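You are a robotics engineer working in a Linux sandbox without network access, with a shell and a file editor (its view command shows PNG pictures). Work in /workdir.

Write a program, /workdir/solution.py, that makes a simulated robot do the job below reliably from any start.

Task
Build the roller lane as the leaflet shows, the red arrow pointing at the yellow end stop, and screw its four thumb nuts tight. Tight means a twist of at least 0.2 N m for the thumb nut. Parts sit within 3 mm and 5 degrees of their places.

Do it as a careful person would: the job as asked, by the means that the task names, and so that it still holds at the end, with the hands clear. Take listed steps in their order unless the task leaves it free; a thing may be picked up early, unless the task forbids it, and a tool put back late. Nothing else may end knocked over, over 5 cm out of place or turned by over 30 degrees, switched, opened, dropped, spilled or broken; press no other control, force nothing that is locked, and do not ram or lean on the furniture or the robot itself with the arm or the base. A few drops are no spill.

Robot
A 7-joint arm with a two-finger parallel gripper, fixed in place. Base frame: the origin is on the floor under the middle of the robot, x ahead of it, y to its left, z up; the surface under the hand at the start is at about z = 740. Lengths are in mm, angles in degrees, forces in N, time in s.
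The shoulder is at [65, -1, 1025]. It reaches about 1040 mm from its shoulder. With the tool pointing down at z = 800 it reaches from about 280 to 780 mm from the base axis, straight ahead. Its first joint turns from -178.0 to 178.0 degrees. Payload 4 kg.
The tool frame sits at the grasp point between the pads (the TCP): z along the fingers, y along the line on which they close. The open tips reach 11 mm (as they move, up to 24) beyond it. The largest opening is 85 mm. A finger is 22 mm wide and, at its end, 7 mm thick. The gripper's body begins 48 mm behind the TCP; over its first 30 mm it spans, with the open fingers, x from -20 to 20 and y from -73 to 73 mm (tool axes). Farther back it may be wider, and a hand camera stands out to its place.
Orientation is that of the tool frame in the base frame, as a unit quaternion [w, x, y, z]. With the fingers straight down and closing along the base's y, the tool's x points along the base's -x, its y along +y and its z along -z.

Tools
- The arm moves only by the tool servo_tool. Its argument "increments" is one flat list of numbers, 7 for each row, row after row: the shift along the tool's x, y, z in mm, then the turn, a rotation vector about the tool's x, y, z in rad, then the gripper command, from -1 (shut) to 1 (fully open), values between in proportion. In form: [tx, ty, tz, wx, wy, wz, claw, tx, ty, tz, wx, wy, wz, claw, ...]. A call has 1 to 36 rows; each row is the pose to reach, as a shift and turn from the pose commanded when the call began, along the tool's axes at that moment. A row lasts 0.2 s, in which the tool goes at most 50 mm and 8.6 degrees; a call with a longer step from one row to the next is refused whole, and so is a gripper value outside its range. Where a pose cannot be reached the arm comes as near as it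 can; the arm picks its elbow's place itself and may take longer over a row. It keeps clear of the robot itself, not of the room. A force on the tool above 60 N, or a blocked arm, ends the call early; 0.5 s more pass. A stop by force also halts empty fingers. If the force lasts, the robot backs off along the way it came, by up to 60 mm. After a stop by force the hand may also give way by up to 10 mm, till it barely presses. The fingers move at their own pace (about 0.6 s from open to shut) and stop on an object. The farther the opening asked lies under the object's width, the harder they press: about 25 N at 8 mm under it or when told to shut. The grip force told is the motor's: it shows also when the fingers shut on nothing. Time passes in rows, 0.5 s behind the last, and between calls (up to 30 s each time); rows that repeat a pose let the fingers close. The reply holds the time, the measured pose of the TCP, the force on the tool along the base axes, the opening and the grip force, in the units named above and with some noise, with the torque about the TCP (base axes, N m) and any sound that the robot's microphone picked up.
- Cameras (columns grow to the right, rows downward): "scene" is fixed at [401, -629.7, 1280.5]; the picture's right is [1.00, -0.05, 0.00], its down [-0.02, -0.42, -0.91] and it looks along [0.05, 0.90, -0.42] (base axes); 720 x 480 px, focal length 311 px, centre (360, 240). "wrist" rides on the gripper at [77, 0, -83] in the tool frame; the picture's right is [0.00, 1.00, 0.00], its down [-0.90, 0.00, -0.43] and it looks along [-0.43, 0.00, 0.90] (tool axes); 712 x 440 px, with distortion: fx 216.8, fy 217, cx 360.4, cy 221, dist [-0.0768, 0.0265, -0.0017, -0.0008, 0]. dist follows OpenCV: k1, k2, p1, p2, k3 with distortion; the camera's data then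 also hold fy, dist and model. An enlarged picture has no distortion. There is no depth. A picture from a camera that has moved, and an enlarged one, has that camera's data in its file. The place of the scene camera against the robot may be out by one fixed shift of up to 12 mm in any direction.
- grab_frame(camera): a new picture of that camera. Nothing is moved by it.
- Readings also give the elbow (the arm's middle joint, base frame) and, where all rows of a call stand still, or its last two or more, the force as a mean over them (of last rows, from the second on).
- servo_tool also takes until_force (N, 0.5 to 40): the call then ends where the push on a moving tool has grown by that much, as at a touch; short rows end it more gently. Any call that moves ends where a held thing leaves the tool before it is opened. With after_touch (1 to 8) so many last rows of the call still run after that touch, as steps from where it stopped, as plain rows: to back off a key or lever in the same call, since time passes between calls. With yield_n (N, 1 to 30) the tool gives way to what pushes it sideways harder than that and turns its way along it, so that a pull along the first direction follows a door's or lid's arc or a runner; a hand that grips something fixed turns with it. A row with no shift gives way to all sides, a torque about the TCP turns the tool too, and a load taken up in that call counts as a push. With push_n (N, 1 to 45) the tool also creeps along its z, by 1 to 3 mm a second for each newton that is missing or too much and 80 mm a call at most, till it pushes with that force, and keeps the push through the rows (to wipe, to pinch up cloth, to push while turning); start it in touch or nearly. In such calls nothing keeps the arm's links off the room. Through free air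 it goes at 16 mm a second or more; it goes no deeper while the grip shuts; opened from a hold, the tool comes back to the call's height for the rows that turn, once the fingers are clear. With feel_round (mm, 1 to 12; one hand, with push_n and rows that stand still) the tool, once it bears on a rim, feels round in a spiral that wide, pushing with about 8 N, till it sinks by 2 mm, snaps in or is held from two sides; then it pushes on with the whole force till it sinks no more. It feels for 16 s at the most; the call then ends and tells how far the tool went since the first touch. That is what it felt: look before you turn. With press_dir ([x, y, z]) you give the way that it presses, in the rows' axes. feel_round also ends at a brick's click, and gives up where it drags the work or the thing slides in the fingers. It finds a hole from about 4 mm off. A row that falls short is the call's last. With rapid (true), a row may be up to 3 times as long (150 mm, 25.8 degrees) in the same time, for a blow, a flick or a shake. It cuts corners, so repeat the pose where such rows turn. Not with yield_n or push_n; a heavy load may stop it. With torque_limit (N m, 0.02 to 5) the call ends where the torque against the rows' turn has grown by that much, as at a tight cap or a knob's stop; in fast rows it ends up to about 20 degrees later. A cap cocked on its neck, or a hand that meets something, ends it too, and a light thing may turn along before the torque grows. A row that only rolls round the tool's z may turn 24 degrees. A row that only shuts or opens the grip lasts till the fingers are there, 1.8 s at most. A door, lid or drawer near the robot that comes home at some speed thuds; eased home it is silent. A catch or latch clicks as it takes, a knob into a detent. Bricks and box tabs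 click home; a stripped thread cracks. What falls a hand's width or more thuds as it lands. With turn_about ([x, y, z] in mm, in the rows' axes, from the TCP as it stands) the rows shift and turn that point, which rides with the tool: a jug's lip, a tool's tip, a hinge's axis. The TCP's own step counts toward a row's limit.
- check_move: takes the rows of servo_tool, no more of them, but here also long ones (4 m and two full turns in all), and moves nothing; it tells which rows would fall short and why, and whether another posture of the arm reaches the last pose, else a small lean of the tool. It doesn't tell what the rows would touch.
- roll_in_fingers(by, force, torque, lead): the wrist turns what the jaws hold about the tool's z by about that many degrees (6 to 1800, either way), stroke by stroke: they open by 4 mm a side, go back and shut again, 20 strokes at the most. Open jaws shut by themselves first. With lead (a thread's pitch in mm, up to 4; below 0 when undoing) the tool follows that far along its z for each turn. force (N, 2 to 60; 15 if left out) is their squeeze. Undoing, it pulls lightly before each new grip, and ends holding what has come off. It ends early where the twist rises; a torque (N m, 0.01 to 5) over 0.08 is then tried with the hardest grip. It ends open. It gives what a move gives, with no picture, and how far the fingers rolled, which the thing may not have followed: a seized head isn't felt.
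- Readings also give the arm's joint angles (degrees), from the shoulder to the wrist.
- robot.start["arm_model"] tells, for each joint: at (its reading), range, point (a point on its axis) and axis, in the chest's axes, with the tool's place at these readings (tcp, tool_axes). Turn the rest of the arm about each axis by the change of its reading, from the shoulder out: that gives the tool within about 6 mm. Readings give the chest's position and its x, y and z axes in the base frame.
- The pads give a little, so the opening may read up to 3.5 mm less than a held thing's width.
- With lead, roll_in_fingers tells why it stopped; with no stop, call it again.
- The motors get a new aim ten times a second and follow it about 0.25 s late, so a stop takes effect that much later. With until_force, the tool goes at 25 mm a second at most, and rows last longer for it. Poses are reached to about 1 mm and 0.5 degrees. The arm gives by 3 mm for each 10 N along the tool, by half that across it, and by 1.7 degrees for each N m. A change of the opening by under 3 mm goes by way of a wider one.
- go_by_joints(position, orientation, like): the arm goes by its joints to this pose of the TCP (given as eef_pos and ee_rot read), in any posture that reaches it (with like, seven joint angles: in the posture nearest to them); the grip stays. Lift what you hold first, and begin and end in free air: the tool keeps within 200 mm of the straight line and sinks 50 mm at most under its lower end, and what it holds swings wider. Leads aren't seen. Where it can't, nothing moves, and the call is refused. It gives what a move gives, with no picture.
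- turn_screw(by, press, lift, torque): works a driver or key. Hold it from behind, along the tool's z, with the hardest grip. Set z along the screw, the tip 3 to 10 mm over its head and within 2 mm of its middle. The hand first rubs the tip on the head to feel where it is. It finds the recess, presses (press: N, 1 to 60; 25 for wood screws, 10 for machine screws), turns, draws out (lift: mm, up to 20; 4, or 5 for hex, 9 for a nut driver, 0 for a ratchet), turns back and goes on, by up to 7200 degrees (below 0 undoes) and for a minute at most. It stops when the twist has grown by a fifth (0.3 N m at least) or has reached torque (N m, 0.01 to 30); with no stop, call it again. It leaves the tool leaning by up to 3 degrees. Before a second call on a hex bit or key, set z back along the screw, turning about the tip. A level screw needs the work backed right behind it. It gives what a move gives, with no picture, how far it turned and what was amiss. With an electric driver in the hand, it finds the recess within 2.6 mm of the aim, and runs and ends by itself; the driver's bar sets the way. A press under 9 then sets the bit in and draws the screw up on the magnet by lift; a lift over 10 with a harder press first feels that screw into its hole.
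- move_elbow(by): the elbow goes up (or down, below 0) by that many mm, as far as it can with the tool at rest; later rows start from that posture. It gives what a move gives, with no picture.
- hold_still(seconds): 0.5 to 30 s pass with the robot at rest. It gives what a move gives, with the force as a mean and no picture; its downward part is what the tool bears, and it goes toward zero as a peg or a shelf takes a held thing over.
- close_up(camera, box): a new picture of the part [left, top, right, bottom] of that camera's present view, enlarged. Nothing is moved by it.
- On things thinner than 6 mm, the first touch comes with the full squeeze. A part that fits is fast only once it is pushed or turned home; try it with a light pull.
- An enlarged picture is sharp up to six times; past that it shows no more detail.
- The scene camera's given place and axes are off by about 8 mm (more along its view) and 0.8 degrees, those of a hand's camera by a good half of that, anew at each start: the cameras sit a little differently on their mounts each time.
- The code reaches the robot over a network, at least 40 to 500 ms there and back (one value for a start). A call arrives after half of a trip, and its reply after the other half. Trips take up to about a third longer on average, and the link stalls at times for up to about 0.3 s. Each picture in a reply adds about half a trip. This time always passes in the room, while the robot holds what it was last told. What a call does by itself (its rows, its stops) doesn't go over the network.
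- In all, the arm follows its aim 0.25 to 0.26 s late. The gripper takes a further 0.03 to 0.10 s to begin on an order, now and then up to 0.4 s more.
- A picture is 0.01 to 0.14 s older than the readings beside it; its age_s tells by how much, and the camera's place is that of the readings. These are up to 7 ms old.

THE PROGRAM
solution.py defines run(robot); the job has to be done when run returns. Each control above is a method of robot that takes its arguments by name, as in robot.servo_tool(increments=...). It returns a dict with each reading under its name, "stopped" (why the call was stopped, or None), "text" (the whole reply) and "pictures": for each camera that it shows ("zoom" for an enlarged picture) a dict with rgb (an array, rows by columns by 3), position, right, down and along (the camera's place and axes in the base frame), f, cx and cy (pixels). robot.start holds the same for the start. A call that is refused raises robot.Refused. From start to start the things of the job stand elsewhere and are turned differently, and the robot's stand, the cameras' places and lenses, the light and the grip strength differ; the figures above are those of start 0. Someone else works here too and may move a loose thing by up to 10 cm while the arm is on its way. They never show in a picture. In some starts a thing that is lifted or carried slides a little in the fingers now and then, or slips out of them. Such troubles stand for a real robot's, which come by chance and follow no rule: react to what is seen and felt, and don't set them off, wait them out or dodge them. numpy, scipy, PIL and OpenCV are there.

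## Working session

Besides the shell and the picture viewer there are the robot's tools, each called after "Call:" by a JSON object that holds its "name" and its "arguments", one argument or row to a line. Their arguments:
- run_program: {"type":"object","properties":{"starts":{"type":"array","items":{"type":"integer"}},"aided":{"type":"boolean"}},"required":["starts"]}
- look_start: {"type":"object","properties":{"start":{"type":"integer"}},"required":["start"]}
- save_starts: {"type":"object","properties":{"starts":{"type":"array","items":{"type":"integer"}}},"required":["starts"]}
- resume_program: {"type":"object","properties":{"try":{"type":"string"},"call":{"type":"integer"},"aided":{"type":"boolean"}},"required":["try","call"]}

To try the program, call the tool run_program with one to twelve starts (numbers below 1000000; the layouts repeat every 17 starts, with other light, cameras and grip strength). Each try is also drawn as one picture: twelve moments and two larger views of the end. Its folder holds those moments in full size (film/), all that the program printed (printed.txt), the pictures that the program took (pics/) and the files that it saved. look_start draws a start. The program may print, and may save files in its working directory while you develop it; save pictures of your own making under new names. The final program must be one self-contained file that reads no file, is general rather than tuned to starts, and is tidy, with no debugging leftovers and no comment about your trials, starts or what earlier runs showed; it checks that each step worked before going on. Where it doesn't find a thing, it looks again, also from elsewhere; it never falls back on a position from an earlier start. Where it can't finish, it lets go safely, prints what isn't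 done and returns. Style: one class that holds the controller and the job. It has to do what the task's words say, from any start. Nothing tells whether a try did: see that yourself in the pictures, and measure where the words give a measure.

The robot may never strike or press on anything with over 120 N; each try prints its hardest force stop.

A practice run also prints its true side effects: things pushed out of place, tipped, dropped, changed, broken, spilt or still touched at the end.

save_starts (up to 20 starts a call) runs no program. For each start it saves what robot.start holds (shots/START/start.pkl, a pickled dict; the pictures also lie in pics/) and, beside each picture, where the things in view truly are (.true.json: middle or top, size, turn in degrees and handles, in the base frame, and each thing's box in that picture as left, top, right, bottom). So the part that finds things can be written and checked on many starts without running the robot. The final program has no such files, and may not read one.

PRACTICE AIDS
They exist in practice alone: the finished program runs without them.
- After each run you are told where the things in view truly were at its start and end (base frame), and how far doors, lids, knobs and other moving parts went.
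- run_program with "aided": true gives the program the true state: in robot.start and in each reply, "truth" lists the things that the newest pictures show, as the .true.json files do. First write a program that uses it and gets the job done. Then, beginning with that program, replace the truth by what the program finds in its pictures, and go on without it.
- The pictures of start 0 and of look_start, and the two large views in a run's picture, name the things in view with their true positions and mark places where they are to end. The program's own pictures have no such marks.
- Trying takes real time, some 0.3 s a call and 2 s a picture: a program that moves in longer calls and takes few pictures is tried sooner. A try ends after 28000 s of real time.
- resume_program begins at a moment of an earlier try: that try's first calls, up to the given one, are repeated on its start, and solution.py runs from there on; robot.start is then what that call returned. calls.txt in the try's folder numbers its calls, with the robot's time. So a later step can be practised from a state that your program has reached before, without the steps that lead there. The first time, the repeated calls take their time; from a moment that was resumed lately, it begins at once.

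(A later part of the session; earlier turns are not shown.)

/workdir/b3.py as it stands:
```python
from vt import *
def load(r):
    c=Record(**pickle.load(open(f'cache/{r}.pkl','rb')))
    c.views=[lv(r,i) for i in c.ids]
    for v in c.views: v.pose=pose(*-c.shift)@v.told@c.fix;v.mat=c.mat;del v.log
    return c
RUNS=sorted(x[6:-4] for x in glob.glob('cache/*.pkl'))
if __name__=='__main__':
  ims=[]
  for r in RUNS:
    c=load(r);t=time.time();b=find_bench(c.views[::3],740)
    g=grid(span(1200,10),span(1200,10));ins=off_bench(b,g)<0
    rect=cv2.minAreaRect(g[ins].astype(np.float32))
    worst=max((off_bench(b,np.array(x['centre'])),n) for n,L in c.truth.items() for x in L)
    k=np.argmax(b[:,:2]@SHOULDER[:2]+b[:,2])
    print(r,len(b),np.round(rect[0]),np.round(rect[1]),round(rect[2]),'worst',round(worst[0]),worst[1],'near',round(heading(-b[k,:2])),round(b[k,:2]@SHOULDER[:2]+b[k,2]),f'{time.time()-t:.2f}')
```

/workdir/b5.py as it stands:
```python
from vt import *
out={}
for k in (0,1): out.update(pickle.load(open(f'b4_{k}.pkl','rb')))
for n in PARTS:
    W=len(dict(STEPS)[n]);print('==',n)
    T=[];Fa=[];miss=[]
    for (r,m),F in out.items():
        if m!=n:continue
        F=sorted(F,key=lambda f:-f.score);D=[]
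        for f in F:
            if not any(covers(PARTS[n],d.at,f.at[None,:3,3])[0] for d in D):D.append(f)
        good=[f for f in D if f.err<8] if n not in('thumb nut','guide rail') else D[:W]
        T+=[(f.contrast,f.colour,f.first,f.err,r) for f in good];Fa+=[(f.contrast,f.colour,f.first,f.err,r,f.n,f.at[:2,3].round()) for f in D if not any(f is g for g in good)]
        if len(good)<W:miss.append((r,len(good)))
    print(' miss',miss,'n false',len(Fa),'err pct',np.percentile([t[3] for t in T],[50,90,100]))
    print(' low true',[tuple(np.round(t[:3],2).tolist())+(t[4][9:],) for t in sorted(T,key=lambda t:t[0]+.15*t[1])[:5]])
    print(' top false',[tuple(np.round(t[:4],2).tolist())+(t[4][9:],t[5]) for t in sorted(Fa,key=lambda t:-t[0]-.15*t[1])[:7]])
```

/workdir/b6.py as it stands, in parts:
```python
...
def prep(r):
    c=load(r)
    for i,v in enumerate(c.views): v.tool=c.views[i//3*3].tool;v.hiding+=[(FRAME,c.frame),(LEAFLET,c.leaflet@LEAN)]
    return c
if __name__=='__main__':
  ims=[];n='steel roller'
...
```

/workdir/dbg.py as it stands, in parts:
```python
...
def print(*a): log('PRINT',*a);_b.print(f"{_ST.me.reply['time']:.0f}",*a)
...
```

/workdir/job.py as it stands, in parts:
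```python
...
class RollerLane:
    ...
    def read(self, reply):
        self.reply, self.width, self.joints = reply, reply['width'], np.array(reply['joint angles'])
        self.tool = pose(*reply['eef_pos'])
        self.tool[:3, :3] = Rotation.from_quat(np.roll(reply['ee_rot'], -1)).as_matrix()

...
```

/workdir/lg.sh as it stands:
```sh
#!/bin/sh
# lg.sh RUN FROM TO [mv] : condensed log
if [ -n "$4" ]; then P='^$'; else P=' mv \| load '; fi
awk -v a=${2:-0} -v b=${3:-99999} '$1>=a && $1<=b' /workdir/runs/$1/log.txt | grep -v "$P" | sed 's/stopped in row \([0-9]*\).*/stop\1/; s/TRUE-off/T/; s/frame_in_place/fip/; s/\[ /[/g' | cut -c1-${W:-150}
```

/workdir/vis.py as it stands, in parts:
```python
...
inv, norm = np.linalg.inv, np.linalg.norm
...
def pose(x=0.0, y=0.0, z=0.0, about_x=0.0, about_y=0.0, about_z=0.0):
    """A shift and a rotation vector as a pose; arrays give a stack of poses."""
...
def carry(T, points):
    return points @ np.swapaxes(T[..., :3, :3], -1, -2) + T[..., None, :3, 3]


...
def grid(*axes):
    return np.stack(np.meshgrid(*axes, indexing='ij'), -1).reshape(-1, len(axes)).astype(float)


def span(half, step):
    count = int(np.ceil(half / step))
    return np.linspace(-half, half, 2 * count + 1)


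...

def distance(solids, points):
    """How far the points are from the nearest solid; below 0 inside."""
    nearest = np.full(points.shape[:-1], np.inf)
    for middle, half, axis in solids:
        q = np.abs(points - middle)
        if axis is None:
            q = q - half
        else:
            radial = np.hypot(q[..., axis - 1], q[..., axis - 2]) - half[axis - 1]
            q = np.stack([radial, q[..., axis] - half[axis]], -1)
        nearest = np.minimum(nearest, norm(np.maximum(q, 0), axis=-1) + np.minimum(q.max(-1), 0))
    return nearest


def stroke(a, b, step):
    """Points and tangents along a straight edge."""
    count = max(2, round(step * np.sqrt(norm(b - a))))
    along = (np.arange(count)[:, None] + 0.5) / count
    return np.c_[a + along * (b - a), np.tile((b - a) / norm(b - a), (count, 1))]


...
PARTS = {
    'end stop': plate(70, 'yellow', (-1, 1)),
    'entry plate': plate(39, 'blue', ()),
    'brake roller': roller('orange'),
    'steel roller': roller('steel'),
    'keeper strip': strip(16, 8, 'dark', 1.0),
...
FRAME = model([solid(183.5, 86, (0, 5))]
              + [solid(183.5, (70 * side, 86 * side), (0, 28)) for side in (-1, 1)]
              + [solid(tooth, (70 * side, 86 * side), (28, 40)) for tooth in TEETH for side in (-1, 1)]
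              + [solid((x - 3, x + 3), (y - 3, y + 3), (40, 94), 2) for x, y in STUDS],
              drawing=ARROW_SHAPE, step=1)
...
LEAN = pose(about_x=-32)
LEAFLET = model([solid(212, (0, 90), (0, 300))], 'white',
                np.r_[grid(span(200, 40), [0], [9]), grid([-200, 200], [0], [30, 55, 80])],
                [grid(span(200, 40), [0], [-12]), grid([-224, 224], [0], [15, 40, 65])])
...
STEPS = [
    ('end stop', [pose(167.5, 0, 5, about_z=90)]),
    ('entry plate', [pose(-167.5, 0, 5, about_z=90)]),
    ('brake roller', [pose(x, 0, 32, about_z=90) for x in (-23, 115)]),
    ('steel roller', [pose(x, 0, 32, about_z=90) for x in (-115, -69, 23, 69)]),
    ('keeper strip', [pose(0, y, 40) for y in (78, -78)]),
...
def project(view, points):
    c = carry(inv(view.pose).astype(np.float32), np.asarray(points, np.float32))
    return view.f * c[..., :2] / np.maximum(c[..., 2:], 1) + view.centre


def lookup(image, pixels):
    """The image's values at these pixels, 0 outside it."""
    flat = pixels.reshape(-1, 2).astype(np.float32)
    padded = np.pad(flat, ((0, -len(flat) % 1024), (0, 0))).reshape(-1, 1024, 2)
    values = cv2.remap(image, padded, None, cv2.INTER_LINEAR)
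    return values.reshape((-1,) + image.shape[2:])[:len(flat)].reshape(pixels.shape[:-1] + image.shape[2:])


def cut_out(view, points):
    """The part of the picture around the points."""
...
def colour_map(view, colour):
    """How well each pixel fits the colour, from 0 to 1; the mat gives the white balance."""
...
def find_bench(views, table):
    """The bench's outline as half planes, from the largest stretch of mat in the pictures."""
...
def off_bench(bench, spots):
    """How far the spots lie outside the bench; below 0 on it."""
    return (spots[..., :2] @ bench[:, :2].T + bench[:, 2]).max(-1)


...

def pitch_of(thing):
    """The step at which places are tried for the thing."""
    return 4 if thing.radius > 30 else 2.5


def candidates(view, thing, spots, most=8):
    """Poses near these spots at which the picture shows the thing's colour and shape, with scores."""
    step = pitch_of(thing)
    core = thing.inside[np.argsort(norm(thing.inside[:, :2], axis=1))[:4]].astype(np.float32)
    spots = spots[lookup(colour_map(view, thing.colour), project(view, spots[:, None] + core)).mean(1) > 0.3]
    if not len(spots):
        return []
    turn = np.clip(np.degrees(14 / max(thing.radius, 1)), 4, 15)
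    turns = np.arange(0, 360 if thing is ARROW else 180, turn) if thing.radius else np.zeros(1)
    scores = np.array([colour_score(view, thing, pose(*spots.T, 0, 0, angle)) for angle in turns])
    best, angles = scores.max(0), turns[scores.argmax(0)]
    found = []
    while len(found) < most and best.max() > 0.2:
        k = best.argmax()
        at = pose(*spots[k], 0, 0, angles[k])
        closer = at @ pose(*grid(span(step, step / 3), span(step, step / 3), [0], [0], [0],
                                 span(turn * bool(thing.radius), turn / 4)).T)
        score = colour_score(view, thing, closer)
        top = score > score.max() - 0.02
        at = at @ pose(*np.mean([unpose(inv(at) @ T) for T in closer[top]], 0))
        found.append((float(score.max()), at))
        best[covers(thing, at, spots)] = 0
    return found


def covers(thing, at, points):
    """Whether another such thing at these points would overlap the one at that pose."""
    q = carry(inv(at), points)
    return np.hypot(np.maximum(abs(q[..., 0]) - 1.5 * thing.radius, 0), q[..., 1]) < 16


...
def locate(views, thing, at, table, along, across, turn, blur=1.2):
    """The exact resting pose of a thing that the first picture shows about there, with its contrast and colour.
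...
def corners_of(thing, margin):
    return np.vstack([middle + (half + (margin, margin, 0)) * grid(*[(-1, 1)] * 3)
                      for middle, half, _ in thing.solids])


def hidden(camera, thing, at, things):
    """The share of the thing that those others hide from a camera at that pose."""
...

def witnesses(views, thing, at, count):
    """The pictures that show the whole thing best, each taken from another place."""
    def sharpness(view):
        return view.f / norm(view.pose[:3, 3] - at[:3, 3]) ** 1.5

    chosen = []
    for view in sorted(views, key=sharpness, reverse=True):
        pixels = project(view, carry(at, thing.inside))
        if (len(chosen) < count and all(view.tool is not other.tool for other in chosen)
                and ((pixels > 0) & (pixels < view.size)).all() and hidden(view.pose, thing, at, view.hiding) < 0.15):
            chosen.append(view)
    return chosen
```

View /workdir/pics/a.png

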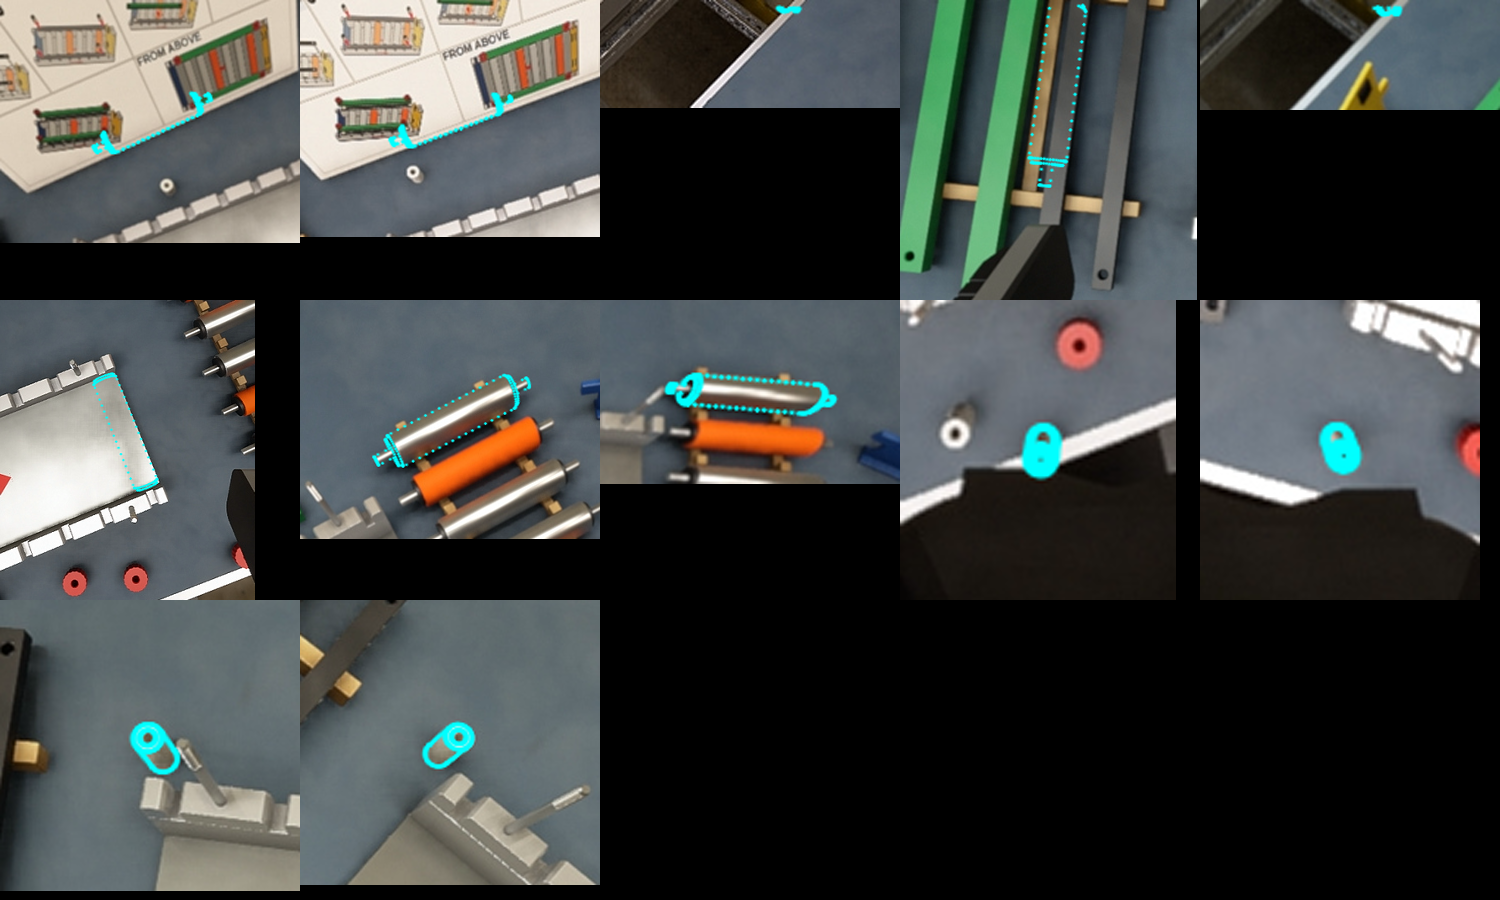

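```bash
cd /workdir && python - <<'E'
s=open('vis.py').read()
def rep(a,b,cnt=1):
    global s
    assert s.count(a)>=1,a
    s=s.replace(a,b)
a=s.index('def pitch_of(');b=s.index('    turn = np.clip(np.degrees(14 / max')
s=s[:a]+'''def silhouette(view, things):
    """1 where the picture shows one of the things, else 0."""
    mask = np.zeros(view.size[::-1], np.float32)
    for thing, at in things:
        for pixels in project(view, carry(at, corners_of(thing, 0))).reshape(-1, 8, 2):
            cv2.fillConvexPoly(mask, cv2.convexHull(pixels.clip(-9999, 9999).astype(np.int32)), 1)
    return mask


def candidates(view, thing, cells, known=(), most=8):
    """Poses in these 20 mm cells at which the picture shows the thing's colour and shape, with scores."""
    step = 4 if thing.radius > 30 else 2.5
    image = colour_map(view, thing.colour) * (1 - silhouette(view, known))
    spots = (cells[:, None] + grid(*[np.arange(-10, 10, step)] * 2, thing.rests[:1])).reshape(-1, 3)
    core = thing.inside[np.argsort(norm(thing.inside[:, :2], axis=1))[:4]]
    spots = spots[sum(lookup(image, project(view, spots + point)) for point in core) > 1.2]
    if not len(spots):
        return []
'''+s[b:]
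a=s.index('def witnesses(')
s=s[:a]+'''def in_sight(view, thing, at):
    pixels = project(view, carry(at, thing.inside))
    return ((pixels > 0) & (pixels < view.size)).all() and hidden(view.pose, thing, at, view.hiding) < 0.3


def witnesses(view, views, thing, at):
    """Cut-outs of the thing from this picture and from the two sharpest that were taken elsewhere."""
    chosen = [view]
    for other in sorted(views, key=lambda v: norm(v.pose[:3, 3] - at[:3, 3]) ** 1.5 / v.f):
        if len(chosen) < 3 and all(other.tool is not v.tool for v in chosen) and in_sight(other, thing, at):
            chosen.append(other)
    return [cut_out(v, carry(at, corners_of(thing, 20 + thing.radius / 2))) for v in chosen]


def sightings(views, thing, cells, known, least):
    """Where the pictures show such a thing beside the known ones, the likeliest first."""
    guesses = []
    for view in views:
        guesses += [(colour, at, view) for colour, at in candidates(view, thing, cells, known)
                    if colour > least and in_sight(view, thing, at)]
        view.maps.clear()
    tried, found = [], []
    for colour, at, view in sorted(guesses, key=lambda guess: -guess[0]):
        if sum(weight * covers(thing, other, at[None, :3, 3])[0] for other, weight in tried) < 3:
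            seen = locate(witnesses(view, views, thing, at), thing, at, cells[0, 2], 40, 6, 4, 1.6)
            seen.score += 0.3 * colour
            tried.append((at, 1 + 2 * (seen.contrast > 0.58)))
            found.append(seen)
    distinct = []
    for seen in sorted(found, key=lambda f: -f.score):
        if seen.contrast > 0.42 and not any(covers(thing, f.at, seen.at[None, :3, 3])[0] for f in distinct):
            distinct.append(seen)
    return distinct
'''
open('vis.py','w').write(s)
E
cat > b4.py <<'E'
from b6 import *
import resource
def mid(thing,at):
    lo=np.min([m-h for m,h,_ in thing.solids],0);hi=np.max([m+h for m,h,_ in thing.solids],0);return carry(at,((lo+hi)/2)[None])[0]
if __name__=='__main__':
  out={}
  for r in RUNS[int(sys.argv[1])::2]:
    c=prep(r);c.bench=find_bench(c.views[::3],c.table);t=time.process_time()
    cells=grid(span(1200,20),span(1200,20),[c.table]);cells=cells[off_bench(c.bench,cells)<30]
    known=[(FRAME,c.frame),(LEAFLET,c.leaflet@LEAN)]
    for n in sorted(PARTS, key=lambda n: (PARTS[n].colour in ('steel', 'white','dark'), -PARTS[n].radius)):
        thing=PARTS[n]
        F=sightings(c.views,thing,cells,known,.3)
        for f in F:
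            L=c.truth.get(n,[]);m=mid(thing,f.at);f.first=f.score;f.n=0
            f.err=min([norm(m-x['centre']) for x in L],default=999)
        out[r,n]=F;known+=[(thing,f.at) for f in F[:len(dict(STEPS)[n])]]
    print(r,f'{time.process_time()-t:.0f}s',resource.getrusage(0).ru_maxrss//1024,end='; ',flush=True)
  pickle.dump(out,open(f'b4_{sys.argv[1]}.pkl','wb'))
E
sed -i 's/key=lambda t:t\[0\]+.15\*t\[1\])/key=lambda t:t[2])/; s/key=lambda t:-t\[0\]-.15\*t\[1\])\[:7\]/key=lambda t:-t[2])[:5]/' b5.py
export OMP_NUM_THREADS=1 OPENBLAS_NUM_THREADS=1; (python b4.py 0 & python b4.py 1; wait); echo; python b5.py
```

```text
010_start2 66s 177; 010_start1 88s 177; 011_start0 85s 208; 010_start3 65s 180; 011_start10 100s 209; 011_start11 103s 217; 011_start12 74s 216; 011_start13 78s 217; 011_start14 75s 218; 011_start15 78s 217; 011_start6 71s 220; 011_start5 87s 218; 
Still running in the background as job /tmp/bash_jobs.1000/c97b125c53fd (pid 9461).
```

```bash
cd /workdir && sleep 75; tail -n +2 /tmp/bash_jobs.1000/c97b125c53fd/stdout; export OMP_NUM_THREADS=1 OPENBLAS_NUM_THREADS=1; sed 's/RUNS\[int(sys.argv\[1\])::2\]/RUNS[5:6]/; s/b4_{sys.argv\[1\]}/b4_x/' b4.py > b4p.py; python -m cProfile -o prof b4p.py; python -c "
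import pstats;pstats.Stats('prof').sort_stats('cumtime').print_stats(22)" | tail -26 | cut -c1-130
```

```text
011_start11 95s 203; 
   ncalls  tottime  percall  cumtime  percall filename:lineno(function)
    381/1    0.003    0.000   94.570   94.570 {built-in method builtins.exec}
        1    0.001    0.001   94.570   94.570 b4p.py:1(<module>)
        8    0.007    0.001   94.059   11.757 /workdir/vis.py:575(sightings)
      216    0.014    0.000   79.191    0.367 /workdir/vis.py:529(locate)
      939    0.011    0.000   52.350    0.056 /workdir/vis.py:419(sights_of)
     2505    0.712    0.000   52.338    0.021 /workdir/vis.py:403(seen_edges)
      626    3.718    0.006   50.748    0.081 /workdir/vis.py:446(fit_edges)
    17883   10.998    0.001   50.184    0.003 /workdir/vis.py:60(distance)
   601410   41.267    0.000   41.267    0.000 {method 'reduce' of 'numpy.ufunc' objects}
      313    0.194    0.001   27.249    0.087 /workdir/vis.py:425(search_edges)
   228029    0.101    0.000   27.242    0.000 {method 'max' of 'numpy.ndarray' objects}
      168    0.229    0.001   11.522    0.069 /workdir/vis.py:489(candidates)
    40915    2.526    0.000   10.951    0.000 /workdir/vis.py:387(edge_strength)
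    66272    5.377    0.000    9.835    0.000 /workdir/vis.py:294(project)
     4249    0.032    0.000    8.109    0.002 /workdir/vis.py:376(colour_score)
   153671    7.792    0.000    8.002    0.000 /workdir/vis.py:28(carry)
    14930    0.037    0.000    7.396    0.000 /workdir/vis.py:380(share)
    56524    0.266    0.000    4.938    0.000 /workdir/vis.py:299(lookup)
     2707    0.015    0.000    3.061    0.001 /workdir/vis.py:561(in_sight)
      908    0.034    0.000    2.966    0.003 /workdir/vis.py:551(hidden)
```

```bash
cd /workdir && tail -n +2 /tmp/bash_jobs.1000/c97b125c53fd/stdout; python - <<'E'
s=open('vis.py').read()
def rep(a,b,cnt=1):
    global s
    assert s.count(a)>=1,a
    s=s.replace(a,b)
a=s.index('def distance(');b=s.index('def stroke(')
s=s[:a]+'''def distance(solids, points, limit=5.0):
    """How far the points are from the nearest solid, up to the limit; below 0 inside."""
    flat = np.ascontiguousarray(points.reshape(-1, 3).T, np.float32)
    low, high = flat.min(1, initial=np.inf), flat.max(1, initial=-np.inf)
    nearest = np.full(flat.shape[1], limit, np.float32)
    for middle, half, axis in solids:
        if (middle + half + limit > low).all() and (middle - half - limit < high).all():
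            q = abs(flat - middle[:, None].astype(np.float32))
            if axis is not None:
                q[axis - 1], q[axis - 2] = np.hypot(q[axis - 1], q[axis - 2]), -1000
            q -= half[:, None].astype(np.float32)
            nearest = np.minimum(nearest, norm(np.maximum(q, 0), axis=0) + np.minimum(q.max(0), 0))
    return nearest.reshape(points.shape[:-1])


'''+s[b:]
rep('''    return points @ np.swapaxes(T[..., :3, :3], -1, -2) + T[..., None, :3, 3]''','''    return points @ np.ascontiguousarray(np.swapaxes(T[..., :3, :3], -1, -2)) + T[..., None, :3, 3]''')
open('vis.py','w').write(s)
E
export OMP_NUM_THREADS=1 OPENBLAS_NUM_THREADS=1; python -m cProfile -o prof b4p.py; python -c "
import pstats;pstats.Stats('prof').sort_stats('cumtime').print_stats(18)" | tail -18 | cut -c1-130
```

```text
== end stop
 miss [] n false 1 err pct [1.15 1.45 2.4 ]
 low true [(0.72, 0.95, 1.13, '6'), (0.72, 0.9, 1.16, '1'), (0.72, 0.97, 1.16, '5'), (0.74, 0.93, 1.18, '2'), (0.74, 1.0, 1.19, '11')]
 top false [(0.49, 0.53, 0.74, 29.42, '12', 0)]
== entry plate
 miss [] n false 0 err pct [1.15 2.12 2.33]
 low true [(0.55, 0.94, 1.0, '9'), (0.58, 1.0, 1.03, '14'), (0.6, 1.0, 1.05, '0'), (0.61, 1.0, 1.06, '6'), (0.62, 1.0, 1.07, '8')]
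 top false []
== brake roller
 miss [] n false 0 err pct [1.26 2.26 7.36]
 low true [(0.61, 0.64, 0.98, '1'), (0.63, 0.48, 0.99, '0'), (0.65, 0.59, 1.01, '7'), (0.64, 0.68, 1.02, '9'), (0.63, 0.66, 1.02, '6')]
 top false []
== steel roller
 miss [('011_start6', 3)] n false 22 err pct [1.19 2.04 7.44]
 low true [(0.56, 0.26, 0.75, '5'), (0.54, 0.04, 0.83, '0'), (0.57, 0.38, 0.86, '14'), (0.53, 0.34, 0.87, '11'), (0.55, 0.21, 0.87, '9')]
 top false [(0.53, 0.11, 0.83, 9.04, '6', 0), (0.53, 0.34, 0.81, 1007.59, '13', 0), (0.51, 0.41, 0.79, 1055.72, '11', 0), (0.5, 0.31, 0.76, 1012.75, '7', 0), (0.46, 0.41, 0.73, 1015.46, '12', 0)]
== keeper strip
 miss [] n false 73 err pct [0.81 1.45 1.89]
 low true [(0.7, 0.65, 1.05, '9'), (0.62, 0.86, 1.05, '0'), (0.67, 0.69, 1.06, '14'), (0.64, 0.78, 1.06, '0'), (0.65, 0.77, 1.06, '7')]
 top false [(0.62, 0.27, 0.78, 232.74, '13', 0), (0.52, 0.25, 0.75, 927.88, '0', 0), (0.5, 0.46, 0.74, 717.72, '15', 0), (0.55, 0.35, 0.73, 552.95, '14', 0), (0.48, 0.32, 0.72, 894.43, '8', 0)]
== spacer
 miss [('010_start3', 2)] n false 26 err pct [0.68 1.24 1.99]
 low true [(0.78, 0.58, 0.98, '7'), (0.72, 0.52, 0.99, '1'), (0.72, 0.65, 1.04, '0'), (0.72, 0.7, 1.05, '0'), (0.78, 0.63, 1.07, '1')]
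 top false [(0.69, 0.0, 0.81, 79.5, '13', 0), (0.65, 0.13, 0.77, 61.5, '14', 0), (0.6, -0.05, 0.71, 75.48, '7', 0), (0.57, 0.09, 0.67, 83.78, '14', 0), (0.52, 0.16, 0.65, 216.26, '3', 0)]
== guide rail
 miss [] n false 8 err pct [ 26.26 110.75 427.76]
 low true [(0.74, 0.53, 1.12, '0'), (0.69, 0.92, 1.12, '1'), (0.75, 0.51, 1.13, '6'), (0.74, 0.6, 1.13, '6'), (0.75, 0.59, 1.14, '11')]
 top false [(0.62, 0.15, 0.74, 24.94, '7', 0), (0.59, 0.16, 0.71, 25.63, '11', 0), (0.58, 0.21, 0.71, 28.42, '12', 0), (0.56, 0.17, 0.68, 29.26, '13', 0), (0.49, 0.17, 0.64, 23.13, '0', 0)]
== thumb nut
 miss [] n false 2 err pct [999. 999. 999.]
 low true [(0.71, 1.0, 1.16, '14'), (0.76, 1.0, 1.21, '1'), (0.79, 1.0, 1.24, '6'), (0.8, 0.97, 1.24, '11'), (0.8, 0.96, 1.25, '0')]
 top false [(0.45, 0.03, 0.54, 999.0, '2', 0), (0.43, -0.03, 0.52, 999.0, '2', 0)]
011_start11 41s 202;         8    0.006    0.001   40.711    5.089 /workdir/vis.py:576(sightings)
      216    0.013    0.000   30.350    0.141 /workdir/vis.py:530(locate)
      626    3.475    0.006   18.630    0.030 /workdir/vis.py:447(fit_edges)
      313    0.187    0.001   10.593    0.034 /workdir/vis.py:426(search_edges)
    40915    2.384    0.000   10.197    0.000 /workdir/vis.py:388(edge_strength)
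      168    0.234    0.001    9.609    0.057 /workdir/vis.py:490(candidates)
    66272    5.104    0.000    8.040    0.000 /workdir/vis.py:295(project)
     4249    0.034    0.000    6.174    0.001 /workdir/vis.py:377(colour_score)
      939    0.007    0.000    5.944    0.006 /workdir/vis.py:420(sights_of)
     2505    0.626    0.000    5.936    0.002 /workdir/vis.py:404(seen_edges)
    14930    0.034    0.000    5.499    0.000 /workdir/vis.py:381(share)
   153671    4.551    0.000    4.926    0.000 /workdir/vis.py:28(carry)
    56524    0.256    0.000    4.793    0.000 /workdir/vis.py:300(lookup)
   616041    4.216    0.000    4.216    0.000 {method 'reduce' of 'numpy.ufunc' objects}
     2505    0.165    0.000    2.614    0.001 /workdir/vis.py:88(outline)
```

```bash
cd /workdir && for r in 010_start1 010_start2; do W=150 ./lg.sh $r | grep -A14 'PICK thumb' | grep -v -e PICK -e locate -e plan -e fip -e '^--' | head -24; done; grep -m1 -B3 -A12 roll_in runs/010_start2/calls.txt | cut -c1-200
```

```text
1168 hold 685 0.58 seen [-6.5 0.2 6. -0. 0. -0. ] w 26.7
1175 lowered [17. 8.3] [-1.3 1.2 5.3 -0.1 0.4 0.2] 6s
1176 screw call 690
1292 ! servo_tool stop4
1298 ! roll_in_fingers the twist at the wrist rose to the torque asked for []
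1312 screwed 34.0 the twist at the wrist rose to the torque asked for
1316 seen 742 True 0.71 [0.1 2.3 -2.1 0. 0. -0. ]
1322 PRINT the thumb nut is not where it was
1345 parts 750 {'end': [], 'ent': [], 'bra': [], 'ste': [], 'kee': [], 'spa': [], 'gui': [], 'thu': [[380, -182], [318, -13], [276, -160]]} leaflet [6
1354 swing [27. -7. -52. 121. -15. 33. 16.] [85. -5. -1. 122. 1. 32. -1.]
1388 measure_frame 789 0.69 [0.3 0.1 -0.1] [516.8 -65.3 88.1] ([518.0, -65.0, 787.0], 88.0)
1396 hold 792 0.53 seen [0. 0. -0.7 0. 0. -0. ] w 26.0
1402 lowered [17. 8.3] [-0.5 -1.4 5.4 -0.2 -0. -0.1] 7s
1404 screw call 797
1519 ! servo_tool stop5
1529 ! roll_in_fingers the twist at the wrist rose to the torque asked for []
1541 screwed 11.0 the twist at the wrist rose to the torque asked for
1546 seen 853 True 0.70 [-1.5 0.2 -2.1 0. 0. -0. ]
1566 hold 865 0.52 seen [-3.7 0.2 3.4 -0. -0. -0. ] w 26.8
1574 lowered [17. 8.3] [-0.9 -0.2 5.7 0.2 0.1 -0. ] 8s
1575 screw call 871
1696 ! servo_tool stop4
1702 ! roll_in_fingers the twist at the wrist rose to the torque asked for []
1715 screwed 17.0 the twist at the wrist rose to the torque asked for
781 hold 561 0.65 seen [-5.1 0. 5.6 0. -0. -0. ] w 26.6
786 lowered [17. 8.3] [0. 0.5 5.8 -0. -0.3 0.1] 5s
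788 screw call 566
899 ! servo_tool stop4
905 ! roll_in_fingers the twist at the wrist rose to the torque asked for []
917 screwed 17.0 the twist at the wrist rose to the torque asked for
921 seen 625 True 0.73 [1.2 -1.2 -2.2 0. 0. -0. ]
937 hold 637 0.63 seen [-4.3 0.2 4.7 -0. 0. 0. ] w 26.7
942 lowered [17. 8.3] [-0.4 0.1 5.8 0.1 -0. 0.1] 5s
943 screw call 642
1054 ! servo_tool stop4
1058 ! roll_in_fingers the twist at the wrist rose to the torque asked for []
1070 screwed 11.0 the twist at the wrist rose to the torque asked for
1074 seen 697 True 0.72 [0.5 -2.2 -3.2 0. 0. -0. ]
1089 hold 709 0.64 seen [-2. 0.3 2.1 -0. -0. 0. ] w 26.9
1094 lowered [17. 8.3] [0.3 0.4 6.8 -0.3 0.2 0.1] 5s
1095 screw call 714
1194 ! servo_tool stop5
1199 ! roll_in_fingers the twist at the wrist rose to the torque asked for []
1212 screwed 28.0 the twist at the wrist rose to the torque asked for
1216 seen 765 True 0.72 [0.7 -1.8 -2.3 0. 0. -0. ]
1232 hold 779 0.62 seen [-5.4 0.1 5.8 -0. 0. -0. ] w 26.1
1240 lowered [17. 8.3] [-0.5 0.5 5.6 -0.1 0. -0.2] 8s
1241 screw call 787
618 903.1 s servo_tool
619 904.1 s servo_tool
620 905.1 s servo_tool
621 917.4 s roll_in_fingers
622 918.8 s servo_tool
623 920.1 s servo_tool
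624 921.3 s servo_tool
625 921.4 s close_up
626 925.0 s servo_tool
627 925.0 s close_up
628 926.6 s servo_tool
629 926.6 s close_up
630 928.0 s servo_tool
631 930.0 s servo_tool
632 931.3 s servo_tool
633 932.9 s servo_tool
```

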